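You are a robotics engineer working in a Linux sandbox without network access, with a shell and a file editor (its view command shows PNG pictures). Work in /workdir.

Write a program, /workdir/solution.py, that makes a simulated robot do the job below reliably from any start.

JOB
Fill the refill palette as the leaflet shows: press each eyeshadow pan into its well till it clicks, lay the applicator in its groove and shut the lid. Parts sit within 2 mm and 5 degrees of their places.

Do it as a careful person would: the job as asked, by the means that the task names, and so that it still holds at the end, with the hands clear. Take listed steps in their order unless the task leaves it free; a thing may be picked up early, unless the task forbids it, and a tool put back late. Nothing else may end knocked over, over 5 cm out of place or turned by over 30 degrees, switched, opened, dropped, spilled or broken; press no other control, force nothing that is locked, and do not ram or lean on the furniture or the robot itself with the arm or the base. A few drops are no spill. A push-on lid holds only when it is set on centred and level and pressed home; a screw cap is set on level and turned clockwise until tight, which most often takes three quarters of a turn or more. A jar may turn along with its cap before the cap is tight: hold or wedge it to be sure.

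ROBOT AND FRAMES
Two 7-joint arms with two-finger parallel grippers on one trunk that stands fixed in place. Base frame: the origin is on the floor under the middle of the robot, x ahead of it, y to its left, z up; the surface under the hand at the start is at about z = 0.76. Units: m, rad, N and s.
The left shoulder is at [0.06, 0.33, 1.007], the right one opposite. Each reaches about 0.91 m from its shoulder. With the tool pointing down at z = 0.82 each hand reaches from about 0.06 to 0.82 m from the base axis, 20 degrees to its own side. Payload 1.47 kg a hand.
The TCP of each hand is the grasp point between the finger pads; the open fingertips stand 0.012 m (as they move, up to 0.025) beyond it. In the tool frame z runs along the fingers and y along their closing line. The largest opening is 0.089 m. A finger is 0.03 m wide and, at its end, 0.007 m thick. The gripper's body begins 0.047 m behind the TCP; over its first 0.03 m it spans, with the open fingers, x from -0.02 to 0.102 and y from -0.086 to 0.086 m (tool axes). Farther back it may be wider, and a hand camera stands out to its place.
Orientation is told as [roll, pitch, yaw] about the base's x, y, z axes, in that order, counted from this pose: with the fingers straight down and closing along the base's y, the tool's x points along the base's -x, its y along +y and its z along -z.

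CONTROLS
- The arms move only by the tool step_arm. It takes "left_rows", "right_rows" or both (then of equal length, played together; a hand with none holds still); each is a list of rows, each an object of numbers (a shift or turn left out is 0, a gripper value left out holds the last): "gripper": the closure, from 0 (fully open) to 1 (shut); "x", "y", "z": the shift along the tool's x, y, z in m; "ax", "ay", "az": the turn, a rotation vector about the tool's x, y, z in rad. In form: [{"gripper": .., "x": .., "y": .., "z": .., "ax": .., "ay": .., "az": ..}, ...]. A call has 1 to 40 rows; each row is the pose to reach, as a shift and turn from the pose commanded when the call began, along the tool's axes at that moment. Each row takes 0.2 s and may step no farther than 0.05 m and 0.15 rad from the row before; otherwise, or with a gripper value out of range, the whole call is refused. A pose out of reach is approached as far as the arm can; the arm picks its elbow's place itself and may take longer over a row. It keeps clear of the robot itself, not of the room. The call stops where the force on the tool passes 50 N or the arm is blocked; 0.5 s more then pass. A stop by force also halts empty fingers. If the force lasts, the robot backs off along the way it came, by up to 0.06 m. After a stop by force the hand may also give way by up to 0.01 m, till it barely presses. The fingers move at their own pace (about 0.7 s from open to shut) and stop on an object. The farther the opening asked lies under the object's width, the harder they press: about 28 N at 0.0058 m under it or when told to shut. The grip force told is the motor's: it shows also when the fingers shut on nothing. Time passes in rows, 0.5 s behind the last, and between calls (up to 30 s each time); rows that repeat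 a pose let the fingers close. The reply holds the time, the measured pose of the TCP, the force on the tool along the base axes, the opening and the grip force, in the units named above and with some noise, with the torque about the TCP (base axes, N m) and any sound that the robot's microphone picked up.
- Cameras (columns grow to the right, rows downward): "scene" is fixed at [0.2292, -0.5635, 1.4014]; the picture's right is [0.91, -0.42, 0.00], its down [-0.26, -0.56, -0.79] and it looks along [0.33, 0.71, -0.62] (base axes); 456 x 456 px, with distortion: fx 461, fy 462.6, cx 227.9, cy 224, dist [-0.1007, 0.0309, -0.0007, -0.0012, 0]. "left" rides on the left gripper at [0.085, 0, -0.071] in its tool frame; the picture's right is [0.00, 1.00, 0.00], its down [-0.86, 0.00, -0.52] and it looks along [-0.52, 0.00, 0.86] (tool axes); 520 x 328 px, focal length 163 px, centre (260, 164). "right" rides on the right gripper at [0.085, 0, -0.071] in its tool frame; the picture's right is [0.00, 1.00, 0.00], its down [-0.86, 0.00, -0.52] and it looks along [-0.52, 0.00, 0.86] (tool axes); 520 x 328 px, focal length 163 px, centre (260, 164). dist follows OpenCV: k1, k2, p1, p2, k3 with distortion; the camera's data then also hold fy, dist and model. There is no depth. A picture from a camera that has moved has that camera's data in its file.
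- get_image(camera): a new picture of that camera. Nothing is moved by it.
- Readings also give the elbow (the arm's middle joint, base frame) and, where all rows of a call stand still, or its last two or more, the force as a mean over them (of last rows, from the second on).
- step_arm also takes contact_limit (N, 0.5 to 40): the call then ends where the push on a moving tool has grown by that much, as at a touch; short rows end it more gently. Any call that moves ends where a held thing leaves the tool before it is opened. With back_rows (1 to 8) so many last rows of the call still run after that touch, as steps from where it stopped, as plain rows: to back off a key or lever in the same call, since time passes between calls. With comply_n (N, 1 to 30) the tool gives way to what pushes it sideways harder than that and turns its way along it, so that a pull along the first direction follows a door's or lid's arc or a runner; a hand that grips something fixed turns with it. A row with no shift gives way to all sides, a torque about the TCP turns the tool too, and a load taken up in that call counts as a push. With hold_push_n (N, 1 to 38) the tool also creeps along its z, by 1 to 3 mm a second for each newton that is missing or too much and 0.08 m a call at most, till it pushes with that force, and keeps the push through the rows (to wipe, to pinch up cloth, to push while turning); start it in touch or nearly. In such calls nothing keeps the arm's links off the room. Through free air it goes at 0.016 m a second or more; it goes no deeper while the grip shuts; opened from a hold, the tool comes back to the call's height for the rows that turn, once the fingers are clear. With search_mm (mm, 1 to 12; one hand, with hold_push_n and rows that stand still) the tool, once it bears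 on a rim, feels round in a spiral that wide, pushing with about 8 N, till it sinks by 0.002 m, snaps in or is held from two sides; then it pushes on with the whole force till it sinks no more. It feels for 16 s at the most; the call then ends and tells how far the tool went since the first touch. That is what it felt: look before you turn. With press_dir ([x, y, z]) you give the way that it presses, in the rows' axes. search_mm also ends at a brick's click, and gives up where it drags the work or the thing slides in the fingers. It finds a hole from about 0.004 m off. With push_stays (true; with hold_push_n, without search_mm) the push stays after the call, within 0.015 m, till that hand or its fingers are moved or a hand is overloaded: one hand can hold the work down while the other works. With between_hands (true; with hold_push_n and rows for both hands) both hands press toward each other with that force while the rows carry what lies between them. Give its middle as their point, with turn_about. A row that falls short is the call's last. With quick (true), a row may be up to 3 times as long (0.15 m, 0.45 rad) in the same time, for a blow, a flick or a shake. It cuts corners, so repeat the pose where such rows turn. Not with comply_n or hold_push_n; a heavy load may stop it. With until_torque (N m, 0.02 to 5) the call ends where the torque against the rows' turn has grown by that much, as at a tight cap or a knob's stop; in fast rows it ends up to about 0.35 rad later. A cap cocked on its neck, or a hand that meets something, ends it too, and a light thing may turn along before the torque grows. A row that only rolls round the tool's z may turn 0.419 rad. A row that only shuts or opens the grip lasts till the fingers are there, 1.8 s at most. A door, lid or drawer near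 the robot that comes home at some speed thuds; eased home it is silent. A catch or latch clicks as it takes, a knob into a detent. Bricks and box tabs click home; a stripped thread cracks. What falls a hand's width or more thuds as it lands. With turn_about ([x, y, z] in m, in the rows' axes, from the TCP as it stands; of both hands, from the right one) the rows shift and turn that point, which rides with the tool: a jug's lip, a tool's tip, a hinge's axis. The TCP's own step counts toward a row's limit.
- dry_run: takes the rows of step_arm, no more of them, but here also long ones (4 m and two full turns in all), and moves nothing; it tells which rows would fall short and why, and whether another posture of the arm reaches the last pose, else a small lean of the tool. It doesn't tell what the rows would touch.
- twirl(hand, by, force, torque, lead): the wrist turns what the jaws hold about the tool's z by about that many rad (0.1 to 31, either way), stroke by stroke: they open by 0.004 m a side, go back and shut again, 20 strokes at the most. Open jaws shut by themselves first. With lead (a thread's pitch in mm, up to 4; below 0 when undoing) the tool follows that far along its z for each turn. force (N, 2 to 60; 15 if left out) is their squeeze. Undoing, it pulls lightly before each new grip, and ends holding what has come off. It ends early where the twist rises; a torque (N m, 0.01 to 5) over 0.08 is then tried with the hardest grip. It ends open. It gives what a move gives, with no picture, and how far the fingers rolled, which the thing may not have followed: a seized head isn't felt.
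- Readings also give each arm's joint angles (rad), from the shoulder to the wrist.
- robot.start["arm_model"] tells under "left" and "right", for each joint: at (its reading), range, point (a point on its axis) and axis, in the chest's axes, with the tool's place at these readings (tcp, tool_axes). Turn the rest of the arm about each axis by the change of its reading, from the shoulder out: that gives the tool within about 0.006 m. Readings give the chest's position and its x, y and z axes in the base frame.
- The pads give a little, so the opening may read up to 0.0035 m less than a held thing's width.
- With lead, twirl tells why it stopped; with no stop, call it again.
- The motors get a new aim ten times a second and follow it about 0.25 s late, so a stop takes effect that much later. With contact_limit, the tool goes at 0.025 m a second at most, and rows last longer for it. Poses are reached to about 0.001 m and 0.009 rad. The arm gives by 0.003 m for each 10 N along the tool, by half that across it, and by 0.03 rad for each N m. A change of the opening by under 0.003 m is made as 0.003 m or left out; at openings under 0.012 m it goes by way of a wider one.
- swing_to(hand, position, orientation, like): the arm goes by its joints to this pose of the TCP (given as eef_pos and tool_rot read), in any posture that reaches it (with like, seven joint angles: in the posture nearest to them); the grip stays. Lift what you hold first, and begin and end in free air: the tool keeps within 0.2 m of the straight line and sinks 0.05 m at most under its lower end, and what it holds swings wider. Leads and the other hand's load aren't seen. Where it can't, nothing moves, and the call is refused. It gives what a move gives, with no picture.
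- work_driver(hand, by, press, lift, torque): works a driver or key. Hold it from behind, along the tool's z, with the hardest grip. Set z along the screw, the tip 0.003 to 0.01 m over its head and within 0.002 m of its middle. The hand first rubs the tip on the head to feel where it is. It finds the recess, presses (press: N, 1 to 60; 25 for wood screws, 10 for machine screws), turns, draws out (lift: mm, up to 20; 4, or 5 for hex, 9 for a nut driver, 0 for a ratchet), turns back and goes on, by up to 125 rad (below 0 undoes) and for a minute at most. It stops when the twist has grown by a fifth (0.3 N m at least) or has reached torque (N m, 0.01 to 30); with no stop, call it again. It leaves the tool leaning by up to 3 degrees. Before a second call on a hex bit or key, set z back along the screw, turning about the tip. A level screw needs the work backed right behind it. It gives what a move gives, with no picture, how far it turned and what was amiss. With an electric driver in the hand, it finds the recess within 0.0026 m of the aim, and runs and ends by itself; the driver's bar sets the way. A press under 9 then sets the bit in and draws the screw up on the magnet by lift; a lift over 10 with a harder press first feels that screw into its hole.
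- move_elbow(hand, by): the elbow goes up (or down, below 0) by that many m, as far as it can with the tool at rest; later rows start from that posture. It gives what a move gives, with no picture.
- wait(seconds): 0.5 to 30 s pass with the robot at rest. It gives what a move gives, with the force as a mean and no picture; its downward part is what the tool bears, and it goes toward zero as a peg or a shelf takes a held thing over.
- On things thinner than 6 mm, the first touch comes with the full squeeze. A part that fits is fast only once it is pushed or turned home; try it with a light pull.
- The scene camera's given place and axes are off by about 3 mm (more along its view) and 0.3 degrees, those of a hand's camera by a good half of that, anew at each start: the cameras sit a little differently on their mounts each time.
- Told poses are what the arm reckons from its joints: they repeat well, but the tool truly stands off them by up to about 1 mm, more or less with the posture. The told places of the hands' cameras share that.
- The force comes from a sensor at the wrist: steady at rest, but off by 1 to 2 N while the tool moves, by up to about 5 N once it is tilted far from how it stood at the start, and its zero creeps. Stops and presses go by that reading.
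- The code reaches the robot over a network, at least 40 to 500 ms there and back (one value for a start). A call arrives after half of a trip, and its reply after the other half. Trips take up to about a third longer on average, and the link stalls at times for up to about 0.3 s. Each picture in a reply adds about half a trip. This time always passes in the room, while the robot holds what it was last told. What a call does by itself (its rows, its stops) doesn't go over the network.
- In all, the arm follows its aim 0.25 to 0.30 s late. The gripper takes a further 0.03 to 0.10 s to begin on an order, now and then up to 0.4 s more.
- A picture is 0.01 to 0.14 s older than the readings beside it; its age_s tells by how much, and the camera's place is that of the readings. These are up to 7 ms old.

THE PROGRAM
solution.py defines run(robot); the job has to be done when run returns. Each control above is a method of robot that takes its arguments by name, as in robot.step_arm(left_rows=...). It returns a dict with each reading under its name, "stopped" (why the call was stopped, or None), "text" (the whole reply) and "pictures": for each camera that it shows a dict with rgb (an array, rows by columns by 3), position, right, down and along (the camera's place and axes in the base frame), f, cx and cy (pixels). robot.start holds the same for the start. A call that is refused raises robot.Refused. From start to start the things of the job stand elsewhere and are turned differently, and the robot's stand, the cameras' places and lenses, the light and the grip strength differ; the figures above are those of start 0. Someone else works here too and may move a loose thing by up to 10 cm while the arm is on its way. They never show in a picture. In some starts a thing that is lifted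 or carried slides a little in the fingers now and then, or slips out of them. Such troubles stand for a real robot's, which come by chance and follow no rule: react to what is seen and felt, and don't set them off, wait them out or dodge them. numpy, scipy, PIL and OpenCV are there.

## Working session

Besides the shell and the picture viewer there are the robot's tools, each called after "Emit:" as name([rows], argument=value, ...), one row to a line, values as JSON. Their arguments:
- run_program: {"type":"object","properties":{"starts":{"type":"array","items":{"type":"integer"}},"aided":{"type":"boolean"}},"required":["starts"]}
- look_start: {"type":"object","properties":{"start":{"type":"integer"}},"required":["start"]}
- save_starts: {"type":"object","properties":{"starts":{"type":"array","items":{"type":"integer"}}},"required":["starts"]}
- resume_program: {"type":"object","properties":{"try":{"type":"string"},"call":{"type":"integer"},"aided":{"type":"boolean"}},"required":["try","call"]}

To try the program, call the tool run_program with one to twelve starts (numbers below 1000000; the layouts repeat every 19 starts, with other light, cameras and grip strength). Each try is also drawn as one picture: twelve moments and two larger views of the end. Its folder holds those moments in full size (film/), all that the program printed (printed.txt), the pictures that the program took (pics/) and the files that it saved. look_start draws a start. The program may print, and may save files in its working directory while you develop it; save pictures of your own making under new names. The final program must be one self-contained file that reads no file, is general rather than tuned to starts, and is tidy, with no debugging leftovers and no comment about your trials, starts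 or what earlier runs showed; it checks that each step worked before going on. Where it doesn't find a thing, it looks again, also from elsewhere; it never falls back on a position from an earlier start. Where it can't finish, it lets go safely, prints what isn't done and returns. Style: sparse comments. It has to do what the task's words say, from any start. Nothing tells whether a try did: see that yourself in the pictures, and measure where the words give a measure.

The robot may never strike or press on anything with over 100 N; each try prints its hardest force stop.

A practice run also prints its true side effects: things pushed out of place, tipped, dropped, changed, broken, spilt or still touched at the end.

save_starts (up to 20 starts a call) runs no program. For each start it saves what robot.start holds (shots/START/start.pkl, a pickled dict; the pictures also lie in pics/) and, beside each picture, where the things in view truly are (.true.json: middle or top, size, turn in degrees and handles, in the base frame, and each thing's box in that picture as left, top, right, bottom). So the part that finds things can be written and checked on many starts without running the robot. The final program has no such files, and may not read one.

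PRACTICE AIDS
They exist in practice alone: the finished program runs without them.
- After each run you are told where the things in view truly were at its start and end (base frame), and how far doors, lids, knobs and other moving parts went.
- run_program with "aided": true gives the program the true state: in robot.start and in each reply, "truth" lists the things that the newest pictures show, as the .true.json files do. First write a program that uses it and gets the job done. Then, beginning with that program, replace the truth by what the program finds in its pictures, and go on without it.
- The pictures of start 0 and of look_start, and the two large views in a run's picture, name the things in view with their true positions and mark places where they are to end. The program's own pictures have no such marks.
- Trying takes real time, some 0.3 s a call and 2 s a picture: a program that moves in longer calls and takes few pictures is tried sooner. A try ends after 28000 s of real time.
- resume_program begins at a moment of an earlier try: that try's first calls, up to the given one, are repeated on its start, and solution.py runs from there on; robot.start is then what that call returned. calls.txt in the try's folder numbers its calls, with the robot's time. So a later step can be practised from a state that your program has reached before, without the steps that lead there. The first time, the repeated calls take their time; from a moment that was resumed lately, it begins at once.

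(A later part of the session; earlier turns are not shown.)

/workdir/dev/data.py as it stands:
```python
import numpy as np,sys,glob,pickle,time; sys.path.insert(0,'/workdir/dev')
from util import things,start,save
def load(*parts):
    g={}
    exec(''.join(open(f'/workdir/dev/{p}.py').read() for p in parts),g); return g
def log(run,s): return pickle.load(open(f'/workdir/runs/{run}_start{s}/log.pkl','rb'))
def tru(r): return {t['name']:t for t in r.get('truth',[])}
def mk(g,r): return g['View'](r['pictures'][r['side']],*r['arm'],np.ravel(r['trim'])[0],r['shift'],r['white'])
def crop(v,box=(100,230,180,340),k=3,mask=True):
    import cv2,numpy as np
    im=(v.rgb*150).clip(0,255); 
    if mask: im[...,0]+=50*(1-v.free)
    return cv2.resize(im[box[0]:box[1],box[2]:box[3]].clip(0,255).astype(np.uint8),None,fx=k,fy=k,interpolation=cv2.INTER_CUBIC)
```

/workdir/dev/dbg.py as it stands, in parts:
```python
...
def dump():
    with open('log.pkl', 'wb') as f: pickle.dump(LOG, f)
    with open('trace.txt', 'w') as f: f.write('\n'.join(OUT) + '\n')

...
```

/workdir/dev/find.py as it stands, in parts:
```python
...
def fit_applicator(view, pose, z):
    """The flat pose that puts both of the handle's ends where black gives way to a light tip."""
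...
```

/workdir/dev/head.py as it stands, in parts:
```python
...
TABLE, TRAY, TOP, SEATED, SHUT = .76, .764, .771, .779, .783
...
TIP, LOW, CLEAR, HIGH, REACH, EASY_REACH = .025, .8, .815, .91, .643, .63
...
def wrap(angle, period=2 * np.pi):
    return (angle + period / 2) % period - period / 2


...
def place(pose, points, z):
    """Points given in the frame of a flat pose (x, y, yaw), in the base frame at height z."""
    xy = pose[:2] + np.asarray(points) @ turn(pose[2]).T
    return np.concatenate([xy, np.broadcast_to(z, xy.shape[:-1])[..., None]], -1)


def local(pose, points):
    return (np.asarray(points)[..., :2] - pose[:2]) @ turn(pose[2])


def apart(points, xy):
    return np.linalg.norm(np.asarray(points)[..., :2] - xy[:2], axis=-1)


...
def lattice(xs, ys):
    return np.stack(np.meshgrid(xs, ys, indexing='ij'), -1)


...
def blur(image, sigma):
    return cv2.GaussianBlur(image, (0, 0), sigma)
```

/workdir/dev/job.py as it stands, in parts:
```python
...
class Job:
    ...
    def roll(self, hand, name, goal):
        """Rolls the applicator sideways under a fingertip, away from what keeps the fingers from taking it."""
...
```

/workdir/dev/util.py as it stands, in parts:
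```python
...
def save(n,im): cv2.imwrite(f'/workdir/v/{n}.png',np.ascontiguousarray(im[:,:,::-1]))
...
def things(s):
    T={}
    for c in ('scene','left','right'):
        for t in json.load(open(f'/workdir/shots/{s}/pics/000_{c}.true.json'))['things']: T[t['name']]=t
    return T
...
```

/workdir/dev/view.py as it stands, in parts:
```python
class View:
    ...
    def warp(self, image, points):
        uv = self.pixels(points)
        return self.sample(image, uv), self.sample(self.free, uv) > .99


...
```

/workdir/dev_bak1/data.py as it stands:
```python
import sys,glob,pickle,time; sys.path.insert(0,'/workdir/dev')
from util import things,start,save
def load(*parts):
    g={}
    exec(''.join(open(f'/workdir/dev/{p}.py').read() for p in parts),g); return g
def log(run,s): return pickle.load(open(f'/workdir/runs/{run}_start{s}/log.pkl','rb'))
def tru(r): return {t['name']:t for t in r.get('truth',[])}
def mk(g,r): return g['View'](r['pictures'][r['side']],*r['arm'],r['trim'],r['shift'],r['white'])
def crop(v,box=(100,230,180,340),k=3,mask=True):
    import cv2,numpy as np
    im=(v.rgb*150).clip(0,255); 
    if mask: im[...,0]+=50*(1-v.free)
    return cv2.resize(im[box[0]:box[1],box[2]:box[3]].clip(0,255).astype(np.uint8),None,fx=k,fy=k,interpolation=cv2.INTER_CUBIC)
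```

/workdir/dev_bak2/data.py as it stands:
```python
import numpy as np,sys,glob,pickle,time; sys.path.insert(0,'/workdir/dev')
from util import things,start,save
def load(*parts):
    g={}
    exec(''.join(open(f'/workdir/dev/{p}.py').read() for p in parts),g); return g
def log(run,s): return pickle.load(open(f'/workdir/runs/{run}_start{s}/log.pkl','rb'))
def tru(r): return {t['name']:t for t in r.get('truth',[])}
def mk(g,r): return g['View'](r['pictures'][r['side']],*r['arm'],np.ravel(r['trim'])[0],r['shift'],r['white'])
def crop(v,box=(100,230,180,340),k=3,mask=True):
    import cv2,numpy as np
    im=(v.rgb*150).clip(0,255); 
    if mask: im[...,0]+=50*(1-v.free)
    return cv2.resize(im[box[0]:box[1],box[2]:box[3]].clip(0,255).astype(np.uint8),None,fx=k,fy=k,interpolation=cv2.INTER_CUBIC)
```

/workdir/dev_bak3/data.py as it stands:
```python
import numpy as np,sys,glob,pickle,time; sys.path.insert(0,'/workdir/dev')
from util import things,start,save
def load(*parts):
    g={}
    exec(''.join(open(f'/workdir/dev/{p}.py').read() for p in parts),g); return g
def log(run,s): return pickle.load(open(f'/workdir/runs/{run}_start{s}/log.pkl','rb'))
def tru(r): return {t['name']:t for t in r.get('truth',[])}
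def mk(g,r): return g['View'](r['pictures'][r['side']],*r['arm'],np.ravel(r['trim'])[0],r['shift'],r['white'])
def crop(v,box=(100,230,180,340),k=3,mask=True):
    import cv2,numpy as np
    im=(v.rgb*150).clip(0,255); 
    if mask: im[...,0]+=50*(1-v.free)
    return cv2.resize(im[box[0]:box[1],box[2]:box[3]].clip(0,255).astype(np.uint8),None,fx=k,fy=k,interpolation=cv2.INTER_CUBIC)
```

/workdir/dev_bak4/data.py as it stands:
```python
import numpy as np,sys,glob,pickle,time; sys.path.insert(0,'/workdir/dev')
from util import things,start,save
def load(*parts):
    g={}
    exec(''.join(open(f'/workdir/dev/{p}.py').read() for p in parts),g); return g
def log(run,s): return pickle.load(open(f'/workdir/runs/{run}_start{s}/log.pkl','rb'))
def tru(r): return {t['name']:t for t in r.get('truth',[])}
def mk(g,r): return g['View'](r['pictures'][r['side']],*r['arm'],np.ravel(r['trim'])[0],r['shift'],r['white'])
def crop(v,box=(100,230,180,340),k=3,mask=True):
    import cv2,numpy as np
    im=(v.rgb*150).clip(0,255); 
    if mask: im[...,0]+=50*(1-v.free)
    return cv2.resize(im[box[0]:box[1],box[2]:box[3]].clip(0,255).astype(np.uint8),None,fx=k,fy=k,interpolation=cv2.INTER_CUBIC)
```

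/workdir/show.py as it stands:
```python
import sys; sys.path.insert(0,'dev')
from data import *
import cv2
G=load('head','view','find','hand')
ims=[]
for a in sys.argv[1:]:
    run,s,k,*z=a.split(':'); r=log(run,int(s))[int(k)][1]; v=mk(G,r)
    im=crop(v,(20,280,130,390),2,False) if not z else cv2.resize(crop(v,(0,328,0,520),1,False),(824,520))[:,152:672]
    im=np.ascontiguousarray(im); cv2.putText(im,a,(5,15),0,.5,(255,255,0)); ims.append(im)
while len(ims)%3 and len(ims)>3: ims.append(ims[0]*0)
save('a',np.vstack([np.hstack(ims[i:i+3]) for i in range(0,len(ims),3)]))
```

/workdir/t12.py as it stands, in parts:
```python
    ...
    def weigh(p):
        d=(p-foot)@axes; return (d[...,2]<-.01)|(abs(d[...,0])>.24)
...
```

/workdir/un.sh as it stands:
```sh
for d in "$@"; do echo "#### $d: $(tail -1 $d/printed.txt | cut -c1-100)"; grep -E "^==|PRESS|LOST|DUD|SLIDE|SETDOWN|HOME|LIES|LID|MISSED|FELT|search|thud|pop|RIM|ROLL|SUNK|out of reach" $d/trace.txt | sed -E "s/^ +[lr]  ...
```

Emit:
run_program(starts=[67,68,69,70,71,72,73,74,75])

```text
start 67: the program ran to its end; ended at 460 s after 229 calls; force stops 0; side effects: none; picture: runs/027_start67/film.png
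truly, at the start (base frame, m): refill palette middle [0.6, -0.078, 0.765], turned -6.0 degrees; eyeshadow applicator middle [0.643, 0.147, 0.775], turned -85.0 degrees; cream eyeshadow pan middle [0.688, -0.262, 0.77], turned -89.0 degrees; yellow eyeshadow pan middle [0.686, 0.181, 0.77], turned -75.0 degrees; orange eyeshadow pan middle [0.633, -0.289, 0.77], turned -96.0 degrees; red eyeshadow pan middle [0.738, 0.21, 0.77], turned -96.0 degrees; pink eyeshadow pan middle [0.685, -0.317, 0.77], turned -82.0 degrees; green eyeshadow pan middle [0.691, -0.207, 0.77], turned -96.0 degrees; teal eyeshadow pan middle [0.742, 0.155, 0.77], turned -89.0 degrees; blue eyeshadow pan middle [0.635, -0.229, 0.77], turned -103.0 degrees; purple eyeshadow pan middle [0.691, 0.121, 0.77], turned -96.0 degrees; brown eyeshadow pan middle [0.747, 0.101, 0.77], turned -82.0 degrees; right refill tray middle [0.64, -0.26, 0.765], turned -93.0 degrees; little powder bowl middle [0.66, 0.41, 0.776], turned -90.0 degrees
truly, at the end (base frame, m): refill palette middle [0.562, -0.074, 0.765], turned -7.0 degrees; eyeshadow applicator middle [0.557, -0.116, 0.77], turned -7.0 degrees; cream eyeshadow pan middle [0.492, -0.034, 0.773], turned -97.0 degrees; yellow eyeshadow pan middle [0.529, -0.038, 0.773], turned -97.0 degrees; orange eyeshadow pan middle [0.566, -0.042, 0.773], turned -97.0 degrees; red eyeshadow pan middle [0.602, -0.047, 0.773], turned -97.0 degrees; pink eyeshadow pan middle [0.639, -0.051, 0.773], turned -97.0 degrees; green eyeshadow pan middle [0.487, -0.073, 0.773], turned -97.0 degrees; teal eyeshadow pan middle [0.524, -0.078, 0.773], turned -97.0 degrees; blue eyeshadow pan middle [0.561, -0.082, 0.773], turned -96.0 degrees; purple eyeshadow pan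 middle [0.598, -0.087, 0.773], turned -97.0 degrees; brown eyeshadow pan middle [0.634, -0.091, 0.773], turned 83.0 degrees; stopwatch lanyard middle [0.633, -0.439, 0.763]; stopwatch lanyard middle [0.637, -0.443, 0.762]; stopwatch lanyard middle [0.624, -0.51, 0.762]; whistle middle [0.639, -0.466, 0.769], turned -100.0 degrees
truly, parts that move: refill palette lid turns from 0 (shut) to 105 (open) degrees: 105 at the start, -0 to 105 on the way, -0 at the end
All pans and the applicator are in, and the lid is shut.

start 68: the program ran to its end; ended at 393 s after 199 calls; force stops 0; side effects: none; picture: runs/027_start68/film.png
truly, at the start (base frame, m): refill palette middle [0.602, -0.021, 0.765], turned -88.0 degrees; eyeshadow applicator middle [0.571, 0.205, 0.775], turned -70.0 degrees; cream eyeshadow pan middle [0.647, -0.23, 0.77], turned -82.0 degrees; yellow eyeshadow pan middle [0.604, 0.249, 0.77], turned -60.0 degrees; orange eyeshadow pan middle [0.596, -0.264, 0.77], turned -89.0 degrees; red eyeshadow pan middle [0.646, 0.291, 0.77], turned -81.0 degrees; pink eyeshadow pan middle [0.652, -0.284, 0.77], turned -75.0 degrees; green eyeshadow pan middle [0.643, -0.175, 0.77], turned -89.0 degrees; teal eyeshadow pan middle [0.665, 0.239, 0.77], turned -74.0 degrees; blue eyeshadow pan middle [0.591, -0.204, 0.77], turned -96.0 degrees; purple eyeshadow pan middle [0.624, 0.192, 0.77], turned -81.0 degrees; brown eyeshadow pan middle [0.684, 0.187, 0.77], turned -67.0 degrees; right refill tray middle [0.599, -0.234, 0.765], turned -85.0 degrees; knotted lanyard hank middle [0.618, -0.382, 0.767], turned -98.0 degrees; whistle middle [0.589, -0.416, 0.769], turned -100.0 degrees; refill palette lid middle [0.682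, -0.019, 0.823], turned to 105.0 degrees (shut 0.0, open 105.0)
truly, at the end (base frame, m): refill palette middle [0.6, -0.014, 0.765], turned -89.0 degrees; eyeshadow applicator middle [0.558, -0.015, 0.77], turned -89.0 degrees; cream eyeshadow pan middle [0.631, 0.061, 0.773], turned 2.0 degrees; yellow eyeshadow pan middle [0.632, 0.024, 0.773], turned -89.0 degrees; orange eyeshadow pan middle [0.632, -0.013, 0.773], turned 1.0 degrees; red eyeshadow pan middle [0.633, -0.05, 0.773], turned -89.0 degrees; pink eyeshadow pan middle [0.634, -0.087, 0.773], turned 1.0 degrees; green eyeshadow pan middle [0.591, 0.06, 0.773], turned -89.0 degrees; teal eyeshadow pan middle [0.592, 0.023, 0.773], turned -89.0 degrees; blue eyeshadow pan middle [0.592, -0.014, 0.773], turned -89.0 degrees; purple eyeshadow pan middle [0.593, -0.051, 0.773], turned -89.0 degrees; brown eyeshadow pan middle [0.594, -0.088, 0.773], turned -89.0 degrees; whistle middle [0.589, -0.416, 0.769], turned -100.0 degrees; little powder bowl middle [0.61, 0.46, 0.776], turned -90.0 degrees; stopwatch middle [0.622, -0.467, 0.769], turned -94.0 degrees; knotted lanyard hank middle [0.618, -0.382, 0.767], turned -98.0 degrees
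truly, parts that move: refill palette lid turns from 0 (shut) to 105 (open) degrees: 105 at the start, -0 to 105 on the way, -0 at the end
All pans and the applicator are in, and the lid is shut.

start 69: the program ran to its end; ended at 788 s after 308 calls; force stops 0; side effects: none; picture: runs/027_start69/film.png
truly, at the start (base frame, m): refill palette middle [0.638, -0.014, 0.765], turned -102.0 degrees; eyeshadow applicator middle [0.61, 0.204, 0.775], turned -80.0 degrees; cream eyeshadow pan middle [0.717, -0.232, 0.77], turned -87.0 degrees; yellow eyeshadow pan middle [0.65, 0.242, 0.77], turned -69.0 degrees; orange eyeshadow pan middle [0.663, -0.261, 0.77], turned -94.0 degrees; red eyeshadow pan middle [0.698, 0.276, 0.77], turned -90.0 degrees; pink eyeshadow pan middle [0.717, -0.287, 0.77], turned -80.0 degrees; green eyeshadow pan middle [0.718, -0.177, 0.77], turned -94.0 degrees; teal eyeshadow pan middle [0.708, 0.222, 0.77], turned -83.0 degrees; blue eyeshadow pan middle [0.664, -0.201, 0.77], turned -101.0 degrees; purple eyeshadow pan middle [0.66, 0.183, 0.77], turned -90.0 degrees; brown eyeshadow pan middle [0.718, 0.168, 0.77], turned -76.0 degrees; little powder bowl middle [0.66, 0.46, 0.776], turned -90.0 degrees; right refill tray middle [0.669, -0.231, 0.765], turned -91.0 degrees; stopwatch lanyard middle [0.633, -0.389, 0.763]; stopwatch lanyard middle [0.637, -0.393, 0.762]
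truly, at the end (base frame, m): refill palette middle [0.61, -0.01, 0.765], turned -102.0 degrees; eyeshadow applicator middle [0.61, 0.204, 0.775], turned -80.0 degrees; cream eyeshadow pan middle [0.657, 0.056, 0.773], turned -103.0 degrees; yellow eyeshadow pan middle [0.65, 0.02, 0.773], turned -102.0 degrees; orange eyeshadow pan middle [0.642, -0.016, 0.773], turned -102.0 degrees; red eyeshadow pan middle [0.634, -0.052, 0.773], turned 168.0 degrees; pink eyeshadow pan middle [0.626, -0.089, 0.773], turned -12.0 degrees; green eyeshadow pan middle [0.618, 0.064, 0.773], turned -102.0 degrees; teal eyeshadow pan middle [0.61, 0.028, 0.773], turned -102.0 degrees; blue eyeshadow pan middle [0.603, -0.008, 0.773], turned 167.0 degrees; purple eyeshadow pan middle [0.595, -0.044, 0.773], turned -102.0 degrees; brown eyeshadow pan middle [0.587, -0.08, 0.773], turned -103.0 degrees; stopwatch lanyard middle [0.625, -0.46, 0.762]; stopwatch lanyard middle [0.629, -0.453, 0.763]; stopwatch lanyard middle [0.633, -0.389, 0.763]; whistle middle [0.639, -0.416, 0.769], turned -100.0 degrees
truly, parts that move: refill palette lid turns from 0 (shut) to 105 (open) degrees: 105 at the start, 105 to 105 on the way, 105 at the end; stopwatch start button slides from 0 (shut) to 2 (open) mm: -0 at the start, -0 to -0 on the way, -0 at the end; stopwatch reset button slides from 0 (shut) to 2 (open) mm: -0 at the start, -0 to -0 on the way, -0 at the end; stopwatch mode button slides from 0 (shut) to 2 (open) mm: -0 at the start, -0 to -0 on the way, -0 at the end
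Stopped: the applicator could not be put in. Not done: applicator, lid.

start 70: the program ran to its end; ended at 468 s after 218 calls; force stops 0; side effects: none; picture: runs/027_start70/film.png
truly, at the start (base frame, m): refill palette middle [0.517, -0.01, 0.765], turned -102.0 degrees; eyeshadow applicator middle [0.527, 0.222, 0.775], turned -83.0 degrees; cream eyeshadow pan middle [0.609, -0.249, 0.77], turned -91.0 degrees; yellow eyeshadow pan middle [0.569, 0.258, 0.77], turned -72.0 degrees; orange eyeshadow pan middle [0.553, -0.275, 0.77], turned -98.0 degrees; red eyeshadow pan middle [0.62, 0.289, 0.77], turned -93.0 degrees; pink eyeshadow pan middle [0.605, -0.304, 0.77], turned -84.0 degrees; green eyeshadow pan middle [0.613, -0.194, 0.77], turned -98.0 degrees; teal eyeshadow pan middle [0.626, 0.235, 0.77], turned -86.0 degrees; blue eyeshadow pan middle [0.558, -0.215, 0.77], turned -105.0 degrees; purple eyeshadow pan middle [0.577, 0.198, 0.77], turned -93.0 degrees; brown eyeshadow pan middle [0.633, 0.18, 0.77], turned -79.0 degrees; right refill tray middle [0.561, -0.245, 0.765], turned -94.0 degrees; stopwatch lanyard middle [0.533, -0.389, 0.763]; refill palette lid middle [0.596, -0.026, 0.823], turned to 105.0 degrees (shut 0.0, open 105.0); knotted lanyard hank middle [0.568, -0.382, 0.767], turned -98.0 degrees
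truly, at the end (base frame, m): refill palette middle [0.516, -0.006, 0.765], turned -103.0 degrees; eyeshadow applicator middle [0.474, 0.004, 0.77], turned -103.0 degrees; cream eyeshadow pan middle [0.563, 0.059, 0.773], turned -102.0 degrees; yellow eyeshadow pan middle [0.555, 0.023, 0.773], turned -103.0 degrees; orange eyeshadow pan middle [0.547, -0.013, 0.773], turned -13.0 degrees; red eyeshadow pan middle [0.539, -0.049, 0.773], turned 167.0 degrees; pink eyeshadow pan middle [0.531, -0.086, 0.773], turned 78.0 degrees; green eyeshadow pan middle [0.524, 0.068, 0.773], turned 168.0 degrees; teal eyeshadow pan middle [0.516, 0.031, 0.773], turned -103.0 degrees; blue eyeshadow pan middle [0.508, -0.005, 0.773], turned -102.0 degrees; purple eyeshadow pan middle [0.5, -0.041, 0.773], turned 167.0 degrees; brown eyeshadow pan middle [0.492, -0.077, 0.773], turned -102.0 degrees; stopwatch lanyard middle [0.524, -0.46, 0.762]; stopwatch lanyard middle [0.528, -0.452, 0.763]; whistle middle [0.539, -0.416, 0.769], turned -100.0 degrees; stopwatch lanyard middle [0.533, -0.389, 0.763]
truly, parts that move: refill palette lid turns from 0 (shut) to 105 (open) degrees: 105 at the start, -0 to 105 on the way, -0 at the end
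All pans and the applicator are in, and the lid is shut.

start 71: the program ran to its end; ended at 484 s after 222 calls; force stops 0; side effects: none; picture: runs/027_start71/film.png
truly, at the start (base frame, m): refill palette middle [0.638, -0.062, 0.765], turned -81.0 degrees; eyeshadow applicator middle [0.588, 0.175, 0.775], turned -84.0 degrees; cream eyeshadow pan middle [0.671, -0.3, 0.77], turned -91.0 degrees; yellow eyeshadow pan middle [0.631, 0.21, 0.77], turned -74.0 degrees; orange eyeshadow pan middle [0.615, -0.326, 0.77], turned -98.0 degrees; red eyeshadow pan middle [0.682, 0.24, 0.77], turned -95.0 degrees; pink eyeshadow pan middle [0.667, -0.355, 0.77], turned -84.0 degrees; green eyeshadow pan middle [0.675, -0.245, 0.77], turned -98.0 degrees; teal eyeshadow pan middle [0.688, 0.186, 0.77], turned -88.0 degrees; blue eyeshadow pan middle [0.619, -0.266, 0.77], turned -105.0 degrees; purple eyeshadow pan middle [0.637, 0.15, 0.77], turned -95.0 degrees; brown eyeshadow pan middle [0.693, 0.131, 0.77], turned -81.0 degrees; left refill tray middle [0.64, 0.181, 0.765], turned -84.0 degrees; refill palette lid middle [0.717, -0.05, 0.823], turned to 105.0 degrees (shut 0.0, open 105.0); right refill tray middle [0.623, -0.296, 0.765], turned -94.0 degrees; stopwatch lanyard middle [0.583, -0.439, 0.763]
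truly, at the end (base frame, m): refill palette middle [0.607, -0.05, 0.765], turned -83.0 degrees; eyeshadow applicator middle [0.566, -0.055, 0.77], turned -82.0 degrees; cream eyeshadow pan middle [0.63, 0.028, 0.773], turned 7.0 degrees; yellow eyeshadow pan middle [0.634, -0.009, 0.773], turned -83.0 degrees; orange eyeshadow pan middle [0.639, -0.046, 0.773], turned -83.0 degrees; red eyeshadow pan middle [0.643, -0.083, 0.773], turned -83.0 degrees; pink eyeshadow pan middle [0.648, -0.119, 0.773], turned 7.0 degrees; green eyeshadow pan middle [0.59, 0.023, 0.773], turned -83.0 degrees; teal eyeshadow pan middle [0.595, -0.014, 0.773], turned -83.0 degrees; blue eyeshadow pan middle [0.599, -0.051, 0.773], turned -83.0 degrees; purple eyeshadow pan middle [0.604, -0.087, 0.773], turned 97.0 degrees; brown eyeshadow pan middle [0.608, -0.124, 0.773], turned -83.0 degrees; stopwatch lanyard middle [0.583, -0.439, 0.763]; stopwatch lanyard middle [0.587, -0.443, 0.762]; whistle middle [0.589, -0.466, 0.769], turned -100.0 degrees; little powder bowl middle [0.61, 0.41, 0.776], turned -90.0 degrees
truly, parts that move: refill palette lid turns from 0 (shut) to 105 (open) degrees: 105 at the start, -0 to 105 on the way, -0 at the end
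All pans and the applicator are in, and the lid is shut.

start 72: the program ran to its end; ended at 469 s after 238 calls; force stops 0; side effects: none; picture: runs/027_start72/film.png
truly, at the start (base frame, m): refill palette middle [0.55, -0.056, 0.765], turned 45.0 degrees; eyeshadow applicator middle [0.544, 0.207, 0.775], turned -97.0 degrees; cream eyeshadow pan middle [0.597, -0.283, 0.77], turned -82.0 degrees; yellow eyeshadow pan middle [0.593, 0.231, 0.77], turned -86.0 degrees; orange eyeshadow pan middle [0.546, -0.317, 0.77], turned -89.0 degrees; red eyeshadow pan middle [0.65, 0.249, 0.77], turned -107.0 degrees; pink eyeshadow pan middle [0.602, -0.338, 0.77], turned -75.0 degrees; green eyeshadow pan middle [0.593, -0.228, 0.77], turned -89.0 degrees; teal eyeshadow pan middle [0.643, 0.195, 0.77], turned -100.0 degrees; blue eyeshadow pan middle [0.541, -0.257, 0.77], turned -96.0 degrees; purple eyeshadow pan middle [0.586, 0.171, 0.77], turned -107.0 degrees; brown eyeshadow pan middle [0.637, 0.14, 0.77], turned -93.0 degrees; refill palette lid middle [0.493, 0.001, 0.823], turned to 105.0 degrees (shut 0.0, open 105.0); right refill tray middle [0.55, -0.286, 0.765], turned -86.0 degrees; knotted lanyard hank middle [0.568, -0.432, 0.767], turned -98.0 degrees; stopwatch lanyard middle [0.533, -0.439, 0.763]
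truly, at the end (base frame, m): refill palette middle [0.539, -0.064, 0.765], turned 45.0 degrees; eyeshadow applicator middle [0.569, -0.094, 0.77], turned 45.0 degrees; cream eyeshadow pan middle [0.464, -0.093, 0.773], turned -45.0 degrees; yellow eyeshadow pan middle [0.49, -0.068, 0.773], turned 44.0 degrees; orange eyeshadow pan middle [0.517, -0.042, 0.773], turned -46.0 degrees; red eyeshadow pan middle [0.543, -0.016, 0.773], turned -135.0 degrees; pink eyeshadow pan middle [0.57, 0.01, 0.773], turned -46.0 degrees; green eyeshadow pan middle [0.492, -0.122, 0.773], turned -45.0 degrees; teal eyeshadow pan middle [0.519, -0.096, 0.773], turned -135.0 degrees; blue eyeshadow pan middle [0.545, -0.07, 0.773], turned -46.0 degrees; purple eyeshadow pan middle [0.571, -0.044, 0.773], turned -135.0 degrees; brown eyeshadow pan middle [0.598, -0.018, 0.773], turned -135.0 degrees; stopwatch lanyard middle [0.533, -0.439, 0.763]; stopwatch lanyard middle [0.537, -0.443, 0.762]; whistle middle [0.539, -0.465, 0.769], turned -100.0 degrees; stopwatch lanyard middle [0.529, -0.502, 0.763]
truly, parts that move: refill palette lid turns from 0 (shut) to 105 (open) degrees: 105 at the start, -0 to 105 on the way, -0 at the end
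All pans and the applicator are in, and the lid is shut.

start 73: the program ran to its end; ended at 513 s after 217 calls; force stops 0; side effects: none; picture: runs/027_start73/film.png
truly, at the start (base frame, m): refill palette middle [0.566, -0.022, 0.765], turned -172.0 degrees; eyeshadow applicator middle [0.578, 0.205, 0.775], turned -62.0 degrees; cream eyeshadow pan middle [0.654, -0.232, 0.77], turned -85.0 degrees; yellow eyeshadow pan middle [0.605, 0.253, 0.77], turned -52.0 degrees; orange eyeshadow pan middle [0.6, -0.264, 0.77], turned -92.0 degrees; red eyeshadow pan middle [0.641, 0.301, 0.77], turned -73.0 degrees; pink eyeshadow pan middle [0.655, -0.287, 0.77], turned -78.0 degrees; green eyeshadow pan middle [0.652, -0.177, 0.77], turned -92.0 degrees; teal eyeshadow pan middle [0.667, 0.252, 0.77], turned -66.0 degrees; blue eyeshadow pan middle [0.599, -0.204, 0.77], turned -99.0 degrees; purple eyeshadow pan middle [0.633, 0.2, 0.77], turned -73.0 degrees; brown eyeshadow pan middle [0.692, 0.203, 0.77], turned -59.0 degrees; refill palette lid middle [0.577, -0.101, 0.823], turned to 105.0 degrees (shut 0.0, open 105.0); left refill tray middle [0.624, 0.23, 0.765], turned -62.0 degrees; right refill tray middle [0.606, -0.234, 0.765], turned -89.0 degrees; stopwatch lanyard middle [0.583, -0.389, 0.763]
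truly, at the end (base frame, m): refill palette middle [0.568, -0.025, 0.765], turned -172.0 degrees; eyeshadow applicator middle [0.563, 0.016, 0.77], turned -172.0 degrees; cream eyeshadow pan middle [0.646, -0.046, 0.773], turned 99.0 degrees; yellow eyeshadow pan middle [0.609, -0.052, 0.773], turned -82.0 degrees; orange eyeshadow pan middle [0.573, -0.057, 0.773], turned -82.0 degrees; red eyeshadow pan middle [0.536, -0.062, 0.773], turned -82.0 degrees; pink eyeshadow pan middle [0.499, -0.067, 0.773], turned -82.0 degrees; green eyeshadow pan middle [0.64, -0.007, 0.773], turned 98.0 degrees; teal eyeshadow pan middle [0.604, -0.012, 0.773], turned 8.0 degrees; blue eyeshadow pan middle [0.567, -0.017, 0.773], turned 98.0 degrees; purple eyeshadow pan middle [0.53, -0.022, 0.773], turned -82.0 degrees; brown eyeshadow pan middle [0.494, -0.028, 0.773], turned -82.0 degrees; stopwatch lanyard middle [0.574, -0.46, 0.762]; stopwatch lanyard middle [0.578, -0.452, 0.763]; stopwatch lanyard middle [0.583, -0.389, 0.763]; whistle middle [0.589, -0.416, 0.769], turned -100.0 degrees
truly, parts that move: refill palette lid turns from 0 (shut) to 105 (open) degrees: 105 at the start, -0 to 105 on the way, -0 at the end
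All pans and the applicator are in, and the lid is shut.

start 74: the program ran to its end; ended at 486 s after 208 calls; force stops 0; side effects: none; picture: runs/027_start74/film.png
truly, at the start (base frame, m): refill palette middle [0.55, 0.063, 0.765], turned -158.0 degrees; eyeshadow applicator middle [0.525, 0.264, 0.775], turned -76.0 degrees; cream eyeshadow pan middle [0.606, -0.141, 0.77], turned -89.0 degrees; yellow eyeshadow pan middle [0.563, 0.304, 0.77], turned -65.0 degrees; orange eyeshadow pan middle [0.55, -0.169, 0.77], turned -96.0 degrees; red eyeshadow pan middle [0.609, 0.341, 0.77], turned -86.0 degrees; pink eyeshadow pan middle [0.603, -0.196, 0.77], turned -82.0 degrees; green eyeshadow pan middle [0.608, -0.086, 0.77], turned -96.0 degrees; teal eyeshadow pan middle [0.622, 0.288, 0.77], turned -79.0 degrees; blue eyeshadow pan middle [0.553, -0.109, 0.77], turned -103.0 degrees; purple eyeshadow pan middle [0.577, 0.246, 0.77], turned -86.0 degrees; brown eyeshadow pan middle [0.636, 0.235, 0.77], turned -72.0 degrees; refill palette lid middle [0.58, -0.011, 0.823], turned to 105.0 degrees (shut 0.0, open 105.0); right refill tray middle [0.558, -0.139, 0.765], turned -93.0 degrees; stopwatch lanyard middle [0.533, -0.339, 0.763]; knotted lanyard hank middle [0.568, -0.332, 0.767], turned -98.0 degrees
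truly, at the end (base frame, m): refill palette middle [0.546, 0.064, 0.765], turned -160.0 degrees; eyeshadow applicator middle [0.533, 0.103, 0.77], turned -160.0 degrees; cream eyeshadow pan middle [0.627, 0.058, 0.773], turned -160.0 degrees; yellow eyeshadow pan middle [0.592, 0.046, 0.773], turned -70.0 degrees; orange eyeshadow pan middle [0.557, 0.034, 0.773], turned -161.0 degrees; red eyeshadow pan middle [0.522, 0.021, 0.773], turned -70.0 degrees; pink eyeshadow pan middle [0.487, 0.009, 0.773], turned -71.0 degrees; green eyeshadow pan middle [0.613, 0.096, 0.773], turned 109.0 degrees; teal eyeshadow pan middle [0.578, 0.084, 0.773], turned -70.0 degrees; blue eyeshadow pan middle [0.544, 0.071, 0.773], turned 109.0 degrees; purple eyeshadow pan middle [0.509, 0.059, 0.773], turned -70.0 degrees; brown eyeshadow pan middle [0.474, 0.046, 0.773], turned -70.0 degrees; stopwatch lanyard middle [0.524, -0.41, 0.762]; stopwatch lanyard middle [0.529, -0.402, 0.763]; whistle middle [0.539, -0.366, 0.769], turned -100.0 degrees; stopwatch lanyard middle [0.533, -0.339, 0.763]
truly, parts that move: refill palette lid turns from 0 (shut) to 105 (open) degrees: 105 at the start, -0 to 105 on the way, -0 at the end; stopwatch reset button slides from 0 (shut) to 2 (open) mm: -0 at the start, -0 to -0 on the way, -0 at the end
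All pans and the applicator are in, and the lid is shut.

start 75: the program ran to its end; ended at 439 s after 218 calls; force stops 0; side effects: none; picture: runs/027_start75/film.png
truly, at the start (base frame, m): refill palette middle [0.513, 0.052, 0.765], turned -161.0 degrees; eyeshadow applicator middle [0.531, 0.266, 0.775], turned -93.0 degrees; cream eyeshadow pan middle [0.597, -0.183, 0.77], turned -92.0 degrees; yellow eyeshadow pan middle [0.578, 0.293, 0.77], turned -83.0 degrees; orange eyeshadow pan middle [0.54, -0.207, 0.77], turned -99.0 degrees; red eyeshadow pan middle [0.633, 0.315, 0.77], turned -104.0 degrees; pink eyeshadow pan middle [0.592, -0.237, 0.77], turned -85.0 degrees; green eyeshadow pan middle [0.603, -0.128, 0.77], turned -99.0 degrees; teal eyeshadow pan middle [0.63, 0.26, 0.77], turned -97.0 degrees; blue eyeshadow pan middle [0.546, -0.147, 0.77], turned -106.0 degrees; purple eyeshadow pan middle [0.575, 0.233, 0.77], turned -104.0 degrees; brown eyeshadow pan middle [0.627, 0.205, 0.77], turned -90.0 degrees; refill palette lid middle [0.539, -0.023, 0.823], turned to 105.0 degrees (shut 0.0, open 105.0); left refill tray middle [0.583, 0.263, 0.765], turned -93.0 degrees; right refill tray middle [0.549, -0.178, 0.765], turned -96.0 degrees; stopwatch lanyard middle [0.533, -0.339, 0.763]
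truly, at the end (base frame, m): refill palette middle [0.519, 0.053, 0.765], turned -161.0 degrees; eyeshadow applicator middle [0.505, 0.093, 0.77], turned -162.0 degrees; cream eyeshadow pan middle [0.599, 0.046, 0.773], turned -71.0 degrees; yellow eyeshadow pan middle [0.564, 0.034, 0.773], turned -71.0 degrees; orange eyeshadow pan middle [0.529, 0.022, 0.773], turned -71.0 degrees; red eyeshadow pan middle [0.494, 0.011, 0.773], turned -162.0 degrees; pink eyeshadow pan middle [0.459, -0.001, 0.773], turned -72.0 degrees; green eyeshadow pan middle [0.587, 0.084, 0.773], turned -162.0 degrees; teal eyeshadow pan middle [0.551, 0.072, 0.773], turned -72.0 degrees; blue eyeshadow pan middle [0.516, 0.06, 0.773], turned -71.0 degrees; purple eyeshadow pan middle [0.481, 0.049, 0.773], turned -71.0 degrees; brown eyeshadow pan middle [0.446, 0.037, 0.773], turned -71.0 degrees; stopwatch lanyard middle [0.524, -0.41, 0.762]; stopwatch lanyard middle [0.529, -0.402, 0.763]; whistle middle [0.539, -0.366, 0.769], turned -100.0 degrees; stopwatch lanyard middle [0.533, -0.339, 0.763]
truly, parts that move: refill palette lid turns from 0 (shut) to 105 (open) degrees: 105 at the start, -0 to 105 on the way, -0 at the end
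All pans and the applicator are in, and the lid is shut.
```

```bash
cd /workdir; sh un.sh runs/027_*
```

```text
#### runs/027_start67: All pans and the applicator are in, and the lid is shut.
|cr SLIDE [-70. 0.] r-0.1 |ye l0.9 |or r-0.2 |re l0.1 |pi r-0.1 |gr r-0.1 |te l-0.5 |bl @ r-0.1 |pu l-0.1 |br l-0.1 SLIDE [44.8 -0.3] |ap LIES -0.5 -0.1 SUNK 774.3 |li 0.7837 ['click']
#### runs/027_start68: All pans and the applicator are in, and the lid is shut.
|cr @ r0.0 |ye l-0.0 |or r0.1 |re l0.3 |pi r0.2 |gr r0.0 |te l0.2 |bl r0.1 |pu l-0.1 |br l0.1 |ap LIES 0.0 -0.6 SUNK 774.1 |li 0.7837 ['click']
#### runs/027_start69: Stopped: the applicator could not be put in. Not done: applicator, lid.
|cr SLIDE [-40. 0.] r-0.3 |ye l-0.2 |or r0.1 |re l-0.7 |pi r0.2 |gr r-0.1 |te l-0.1 |bl r0.8 |pu l0.0 |br l0.3 SLIDE [14.6 -0.1] |ap DUD s52 s53 s54 s55 DUD s57 s58 s59 s60 FELT 777.6 FELT 777.6 FELT 777.5 MISSED -0.2 0.0 FELT 777.6
#### runs/027_start70: All pans and the applicator are in, and the lid is shut.
|cr r-0.0 |ye l3.4 |or @ r0.0 |re l3.7 |pi MISSED 5.7 0.0 DUD s24 FELT 776.9 RIM 0.22 1.0 r0.0 |gr r0.1 |te l-0.2 |bl r-0.2 |pu l-0.4 |br l0.1 |ap LIES 0.0 -0.4 SUNK 774.3 |li 0.7835 ['click']
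#### runs/027_start71: All pans and the applicator are in, and the lid is shut.
|cr SLIDE [-70. 0.] r0.1 |ye l0.1 |or r0.3 |re l-0.8 |pi r-0.2 |gr r0.1 |te l-0.3 |bl r-0.3 |pu l0.0 |br l-0.3 SLIDE [44.4 0.3] |ap LIES -0.5 0.7 SUNK 774.2 |li 0.7838 ['click']
#### runs/027_start72: All pans and the applicator are in, and the lid is shut.
|cr r0.0 |ye LOST s12 s13 FELT 792.4 SETDOWN 780.7 False True FELT 773.0 RIM 0.17 1.0 l-0.1 |or r0.0 |re l-0.3 |pi r0.0 |gr r-0.2 |te l0.1 |bl r0.2 |pu l-0.0 |br l1.9 |ap LIES -0.8 -0.2 SUNK 774.4 |li 0.7836 ['click']
#### runs/027_start73: All pans and the applicator are in, and the lid is shut.
|cr @ r-0.5 |ye l0.2 |or r-0.2 |re l0.0 |pi r-0.0 |gr @ r-0.3 |te DUD s31 FELT 777.0 RIM 0.16 1.0 l3.0 |bl @ r0.0 |pu l-0.1 |br l-0.2 |ap LIES -0.5 0.9 SUNK 774.5 |li 0.7837 ['click']
#### runs/027_start74: All pans and the applicator are in, and the lid is shut.
|cr @ r-0.2 |ye l0.2 |or r0.1 |re l-0.0 |pi r0.0 |gr @ r-0.9 |te l-0.3 |bl r-0.4 |pu @ l-1.3 |br l-0.7 |ap LIES -0.5 0.6 SUNK 774.2 |li 0.7838 ['click']
#### runs/027_start75: All pans and the applicator are in, and the lid is shut.
|cr r-0.0 |ye l0.0 |or r0.1 |re l-0.0 |pi r0.1 |gr r-0.2 |te l-0.2 |bl MISSED 6.3 0.0 DUD s36 FELT 777.2 RIM 0.22 1.0 @ r-0.1 |pu l-0.2 |br l-0.1 |ap LIES 0.2 -0.1 SUNK 774.1 |li 0.7833 ['click']
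```

```bash
cd /workdir && grep "found applicator" runs/027_start69/trace.txt | head -3; awk '/== applicator/,0' runs/027_start69/trace.txt | cut -c1-130 | grep -vE "^    [lr] t" | head -44; python show.py 027:69:0:w 027:69:2:w 027:69:51:w 027:69:52:w 027:69:56:w 027:69:61:w
```

```text
  found applicator [ 609.2 -410.1   72. ] err None 0.54961413
  found applicator [ 632.1 -438.6   68.7] err None 0.41
  found applicator [ 647.4 -450.    51.9] err None 0.12
== applicator
  look 50 above applicator side -3.3
  found applicator [ 632.1 -438.6   68.7] err None 0.41
  look 51 above applicator side -3.3
  found applicator [ 647.4 -450.    51.9] err None 0.12
  DUD applicator
  look 52 search applicator side -3.3
  look 53 search applicator side -3.3
  look 54 search applicator side -3.3
  look 55 search applicator side -3.3
  found applicator [ 611.8 -415.    76. ] err None 0.41358685
  look 56 above applicator side -3.3
  found applicator [ 620.8 -463.4   88.6] err None 0.21
  DUD applicator
  look 57 search applicator side -3.3
  look 58 search applicator side -3.3
  look 59 search applicator side -3.3
  look 60 search applicator side -3.3
  found applicator [ 652.2 -440.4   12. ] err None 0.29782325
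  look 61 above applicator side -3.3
  found applicator [ 689.5 -464.4   45.9] err None 0.36
  look 62 above applicator side -3.3
  found applicator [ 659.6 -454.3  174.1] err None 0.39
  look 63 above applicator side -3.3
  found applicator [ 674.5 -427.   156. ] err None 0.45
  look 64 above applicator side -3.3
  found applicator [ 660.5 -450.4  100. ] err None 0.45
  look 65 above applicator side -3.3
  found applicator [ 666.1 -456.8  176. ] err None 0.41
  look 66 above applicator side -3.3
  found applicator [ 669.9 -481.7  177.8] err None 0.42
  look 67 above applicator side -3.3
  found applicator [ 688.2 -465.2   47.9] err None 0.54
  look 68 above applicator side -3.3
  found applicator [ 660.1 -454.8  174.8] err None 0.39
  look 69 above applicator side -3.3
  found applicator [ 674.4 -427.7  156.6] err None 0.44
  look 70 above applicator side -3.3
  found applicator [ 660.5 -450.1  100. ] err None 0.42
  look 71 above applicator side -3.3
  found applicator [ 666.  -457.1    0. ] err None 0.33
  look 72 above applicator side -3.3
  found applicator [ 694.7 -461.7  104.5] err None 0.49
  look 73 above applicator side -3.3
```

View /workdir/v/a.png

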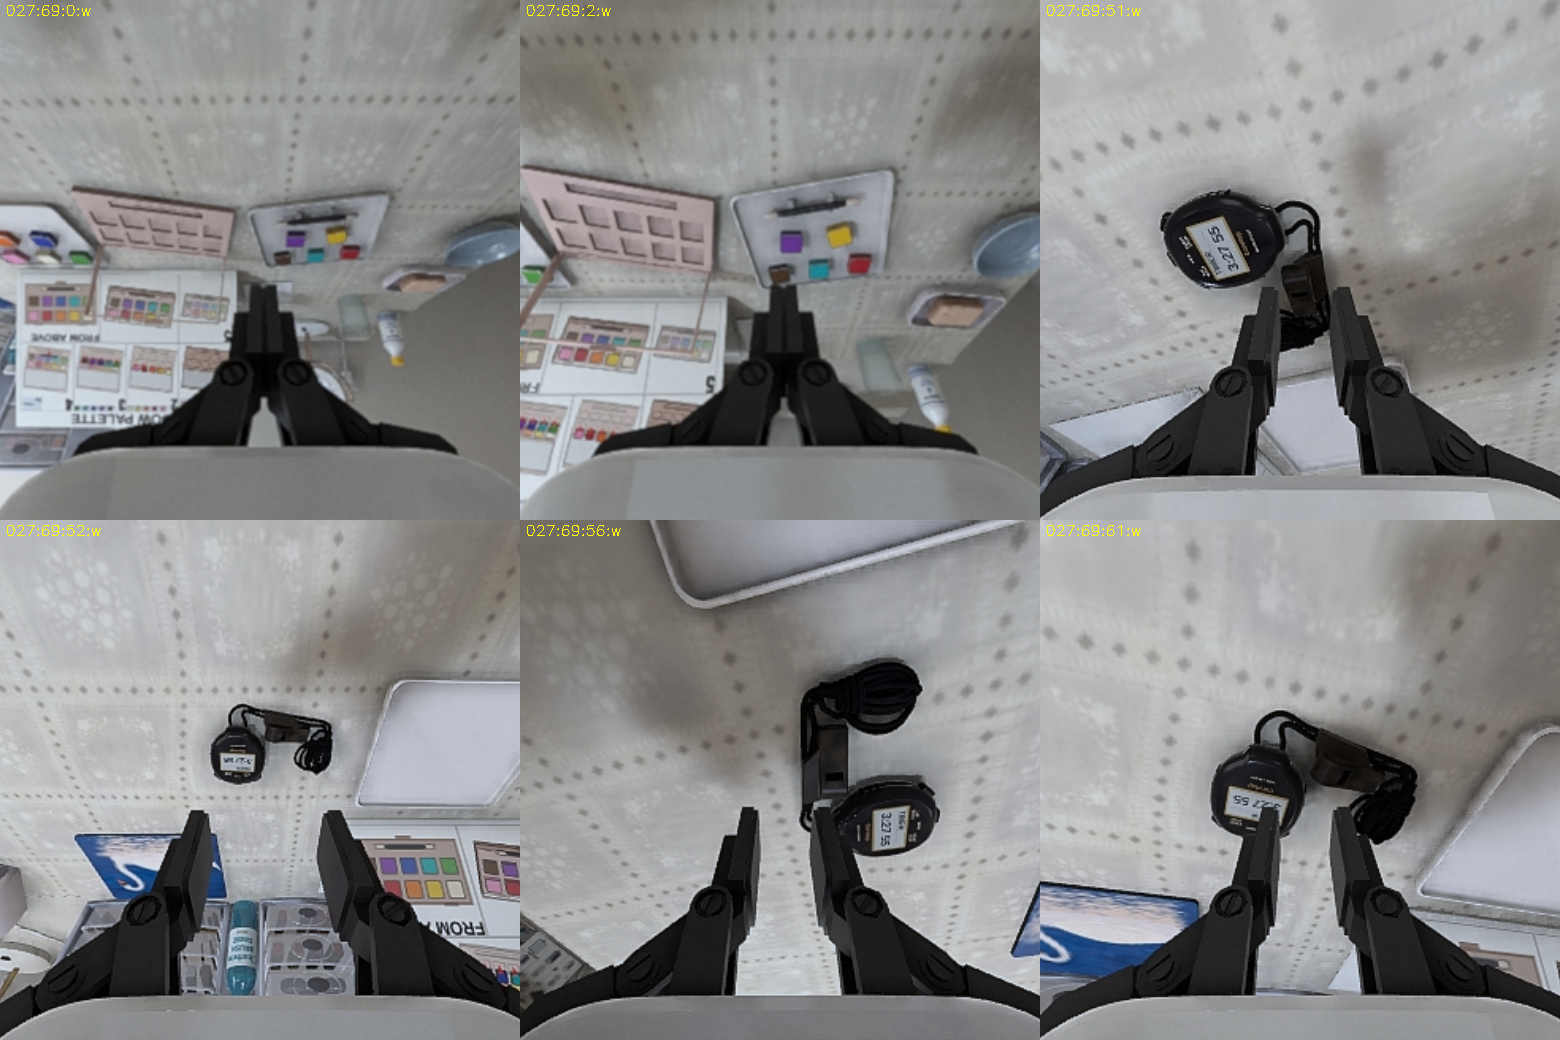

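```bash
cd /workdir && cat > t15.py <<'EOF'
import sys; sys.path.insert(0,'dev')
from data import *
import re,os
out=[]
for d in sorted(glob.glob('runs/*')):
    run=int(d[5:8]); s=int(d.split('start')[1])
    if run<16 or run in(22,23,25,26) or not os.path.exists(d+'/log.pkl'): continue
    L=pickle.load(open(d+'/log.pkl','rb'))
    t=things(s%19).get('eyeshadow applicator'); lifted=False; n=0; seen=set()
    for k,(tag,r) in enumerate(L):
        if 'shift' not in r or 'leaflet' not in r: continue
        tt=tru(r).get('eyeshadow applicator')
        if tag=='gripped applicator': lifted=True; t=None
        if tt: t=tt
        close=tag=='above applicator' or tag=='hover' and lifted and r['load'] is None and 'applicator' not in r['filled']
        if not(tag=='survey' or close or tag.startswith('search') and (lifted or tag=='search applicator' or n<2)): continue
        if t is None:
            if tag!='hover': continue
            pal=r['pal']; c,sn=np.cos(pal[2]),np.sin(pal[2]); tq=dict(centre=[pal[0]+.042*sn,pal[1]-.042*c,.77],yaw=np.degrees(pal[2]))
        else: tq=t
        key=(tag,tuple(np.round(r['arm'][0],2)),tuple(np.round(r['arm'][1][0],1)))
        if key in seen: continue
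        seen.add(key); n+=tag.startswith('search')
        q={a:r[a] for a in('pictures','side','arm','trim','shift','white','pal')}
        q['leaflet']=next(x['leaflet'] for _,x in L if x['leaflet'] is not None); q['pal']=r['pal'] if r['pal'] is not None else next(x['pal'] for _,x in L[5:])
        if tag=='survey': q['pal']=L[5][1]['pal']
        out.append((d[5:],k,tag,lifted,tq,q))
pickle.dump(out,open('v/appl2.pkl','wb'))
import collections; print(collections.Counter(o[2].split()[0] for o in out))
EOF
python t15.py
cat > t16.py <<'EOF'
import sys; sys.path.insert(0,'dev')
from data import *
from multiprocessing import Pool
G=load('head','view','find','hand','job')
globals().update({k:v for k,v in G.items() if not k.startswith('__') and k not in('log',)})
A=pickle.load(open('v/appl2.pkl','rb'))
def cands(view, centre, radius, z, weigh):
    cells = lattice(*[np.arange(-radius - .06, radius + .06, .0015)] * 2)
    value = view.rgb.max(2)
    shade = value + 4 * (view.rgb[..., 0] - view.rgb[..., 1] - .02).clip(0, .06)
    best = []
    for yaw in np.radians(np.arange(0, 180, 4)):
        points = place(np.r_[centre, yaw], cells, z)
        gray, seen = view.warp(value, points)
        handle = cv2.dilate(cv2.blur(np.where(seen, view.warp(shade, points)[0], .3), (3, 9)), np.ones((37, 1)))
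        gray[~seen] = .7
        beside = cv2.erode(cv2.blur(gray, (3, 25)), np.ones((23, 1)))
        beside = np.minimum(np.roll(beside, 7, 1), np.roll(beside, -7, 1))
        spot = cv2.blur(gray, (3, 5))
        tips = np.minimum(np.roll(spot, 30, 0), np.roll(spot, -30, 0))
        score = np.sqrt((1 - (handle + .1) / (beside + .1)).clip(0) * (1 - (handle + .1) / (tips + .1)).clip(0))
        score *= weigh(points, 'applicator') * (np.linalg.norm(cells, axis=2) < radius) * seen
        k = np.unravel_index(score.argmax(), score.shape)
        best.append((score[k], np.r_[points[k][:2], yaw]))
    return best
def one(o):
    d,k,tag,lifted,t,r=o; v=mk(G,r); cv2.setNumThreads(1)
    J=Job.__new__(Job); J.leaflet=r['leaflet']; J.palette=r['pal']; J.lifted={'applicator'} if lifted else set()
    p,R,_=r['arm']; tip=p+TIP*R[:,2]
    if tag=='survey': a=(np.array([.6,1.2*v.p[1]]),.28,TRAY+.011)
    elif tag.startswith('search'): a=(tip[:2]-[.02,0],.25,TRAY+.011)
    else: a=(tip[:2],.05 if tag!='hover' else .015,TRAY+.011 if tag!='hover' else TOP-.0004)
    return a[2],cands(v,*a,J.allowed)
if __name__=='__main__':
    with Pool(2) as P: C=P.map(one,A)
    pickle.dump(C,open('v/cands.pkl','wb'))
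EOF
time python t16.py
```

```text
Counter({'survey': 140, 'search': 83, 'above': 73, 'hover': 23})
real	3m52.227s
user	6m51.459s
sys	0m0.732s
```

```bash
cd /workdir && cat > t17.py <<'EOF'
import sys; sys.path.insert(0,'dev')
from data import *
G=load('head','view','find','hand')
globals().update({k:v for k,v in G.items() if not k.startswith('__') and k not in('log',)})
A=pickle.load(open('v/appl2.pkl','rb')); C=pickle.load(open('v/cands.pkl','rb'))
rows=[]
for n,((d,k,tag,lifted,t,r),(z,c)) in enumerate(zip(A,C)):
    v=mk(G,r); done=[]
    for s,p in sorted(c,key=lambda m:-m[0])[:12]:
        if s<.12: break
        q=fit_applicator(v,p,z)
        if any(apart(q,o)<.004 and abs(wrap(q[2]-o[2],np.pi))<.05 for o in done): continue
        done.append(q)
        e=local(q,t['centre']); da=abs(wrap(np.degrees(q[2])-t['yaw'],180))
        lab=1 if abs(e[0])<.014 and abs(e[1])<.014 and da<8 else 0 if np.hypot(*e)>.04 else -1
        if local(q,v.p)[0]<0: q[2]+=np.pi
        rgb,seen=v.warp(v.rgb,place(q,lattice(np.arange(-120,121)*.0005,np.arange(-28,29)*.0005),z+.002))
        rows.append((n,d,k,tag,s,lab,rgb,seen,np.linalg.norm(np.r_[q[:2],z]-v.p)))
pickle.dump(rows,open('v/strips.pkl','wb'))
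def tile(R,name,n=26):
    ims=[]
    for r in R:
        im=np.ascontiguousarray((r[6][::-1]*160).clip(0,255).astype(np.uint8)); im[...,0][~r[7][::-1]]=90
        cv2.putText(im,f'{r[1][1:3]}:{r[1][9:]}:{r[2]}',(0,8),0,.3,(0,255,255)); cv2.putText(im,f'{r[4]:.2f}',(0,236),0,.35,(0,255,255)); ims.append(im)
    while len(ims)%n: ims.append(ims[0]*0)
    save(name,np.vstack([np.hstack(ims[i:i+n]) for i in range(0,len(ims),n)]))
pos={}
for r in rows:
    if r[5]==1 and r[0] not in pos: pos[r[0]]=r
pos=sorted(pos.values(),key=lambda r:r[4]); neg=sorted([r for r in rows if r[5]==0],key=lambda r:-r[4])
print(len(pos),len(neg)); print(np.round([r[4] for r in pos][::6],2)); print(np.round([r[4] for r in neg][:200:8],2))
tile(pos[:52]+neg[:156:2],'a')
EOF
python t17.py
```

```text
171 1735
[0.13 0.26 0.31 0.33 0.34 0.36 0.39 0.42 0.45 0.48 0.51 0.52 0.53 0.53
 0.54 0.55 0.55 0.56 0.57 0.57 0.58 0.59 0.59 0.59 0.6  0.61 0.61 0.62
 0.64]
[0.57 0.53 0.51 0.49 0.48 0.47 0.45 0.44 0.44 0.43 0.42 0.41 0.4  0.4
 0.39 0.38 0.38 0.38 0.37 0.37 0.36 0.36 0.35 0.35 0.34]
```

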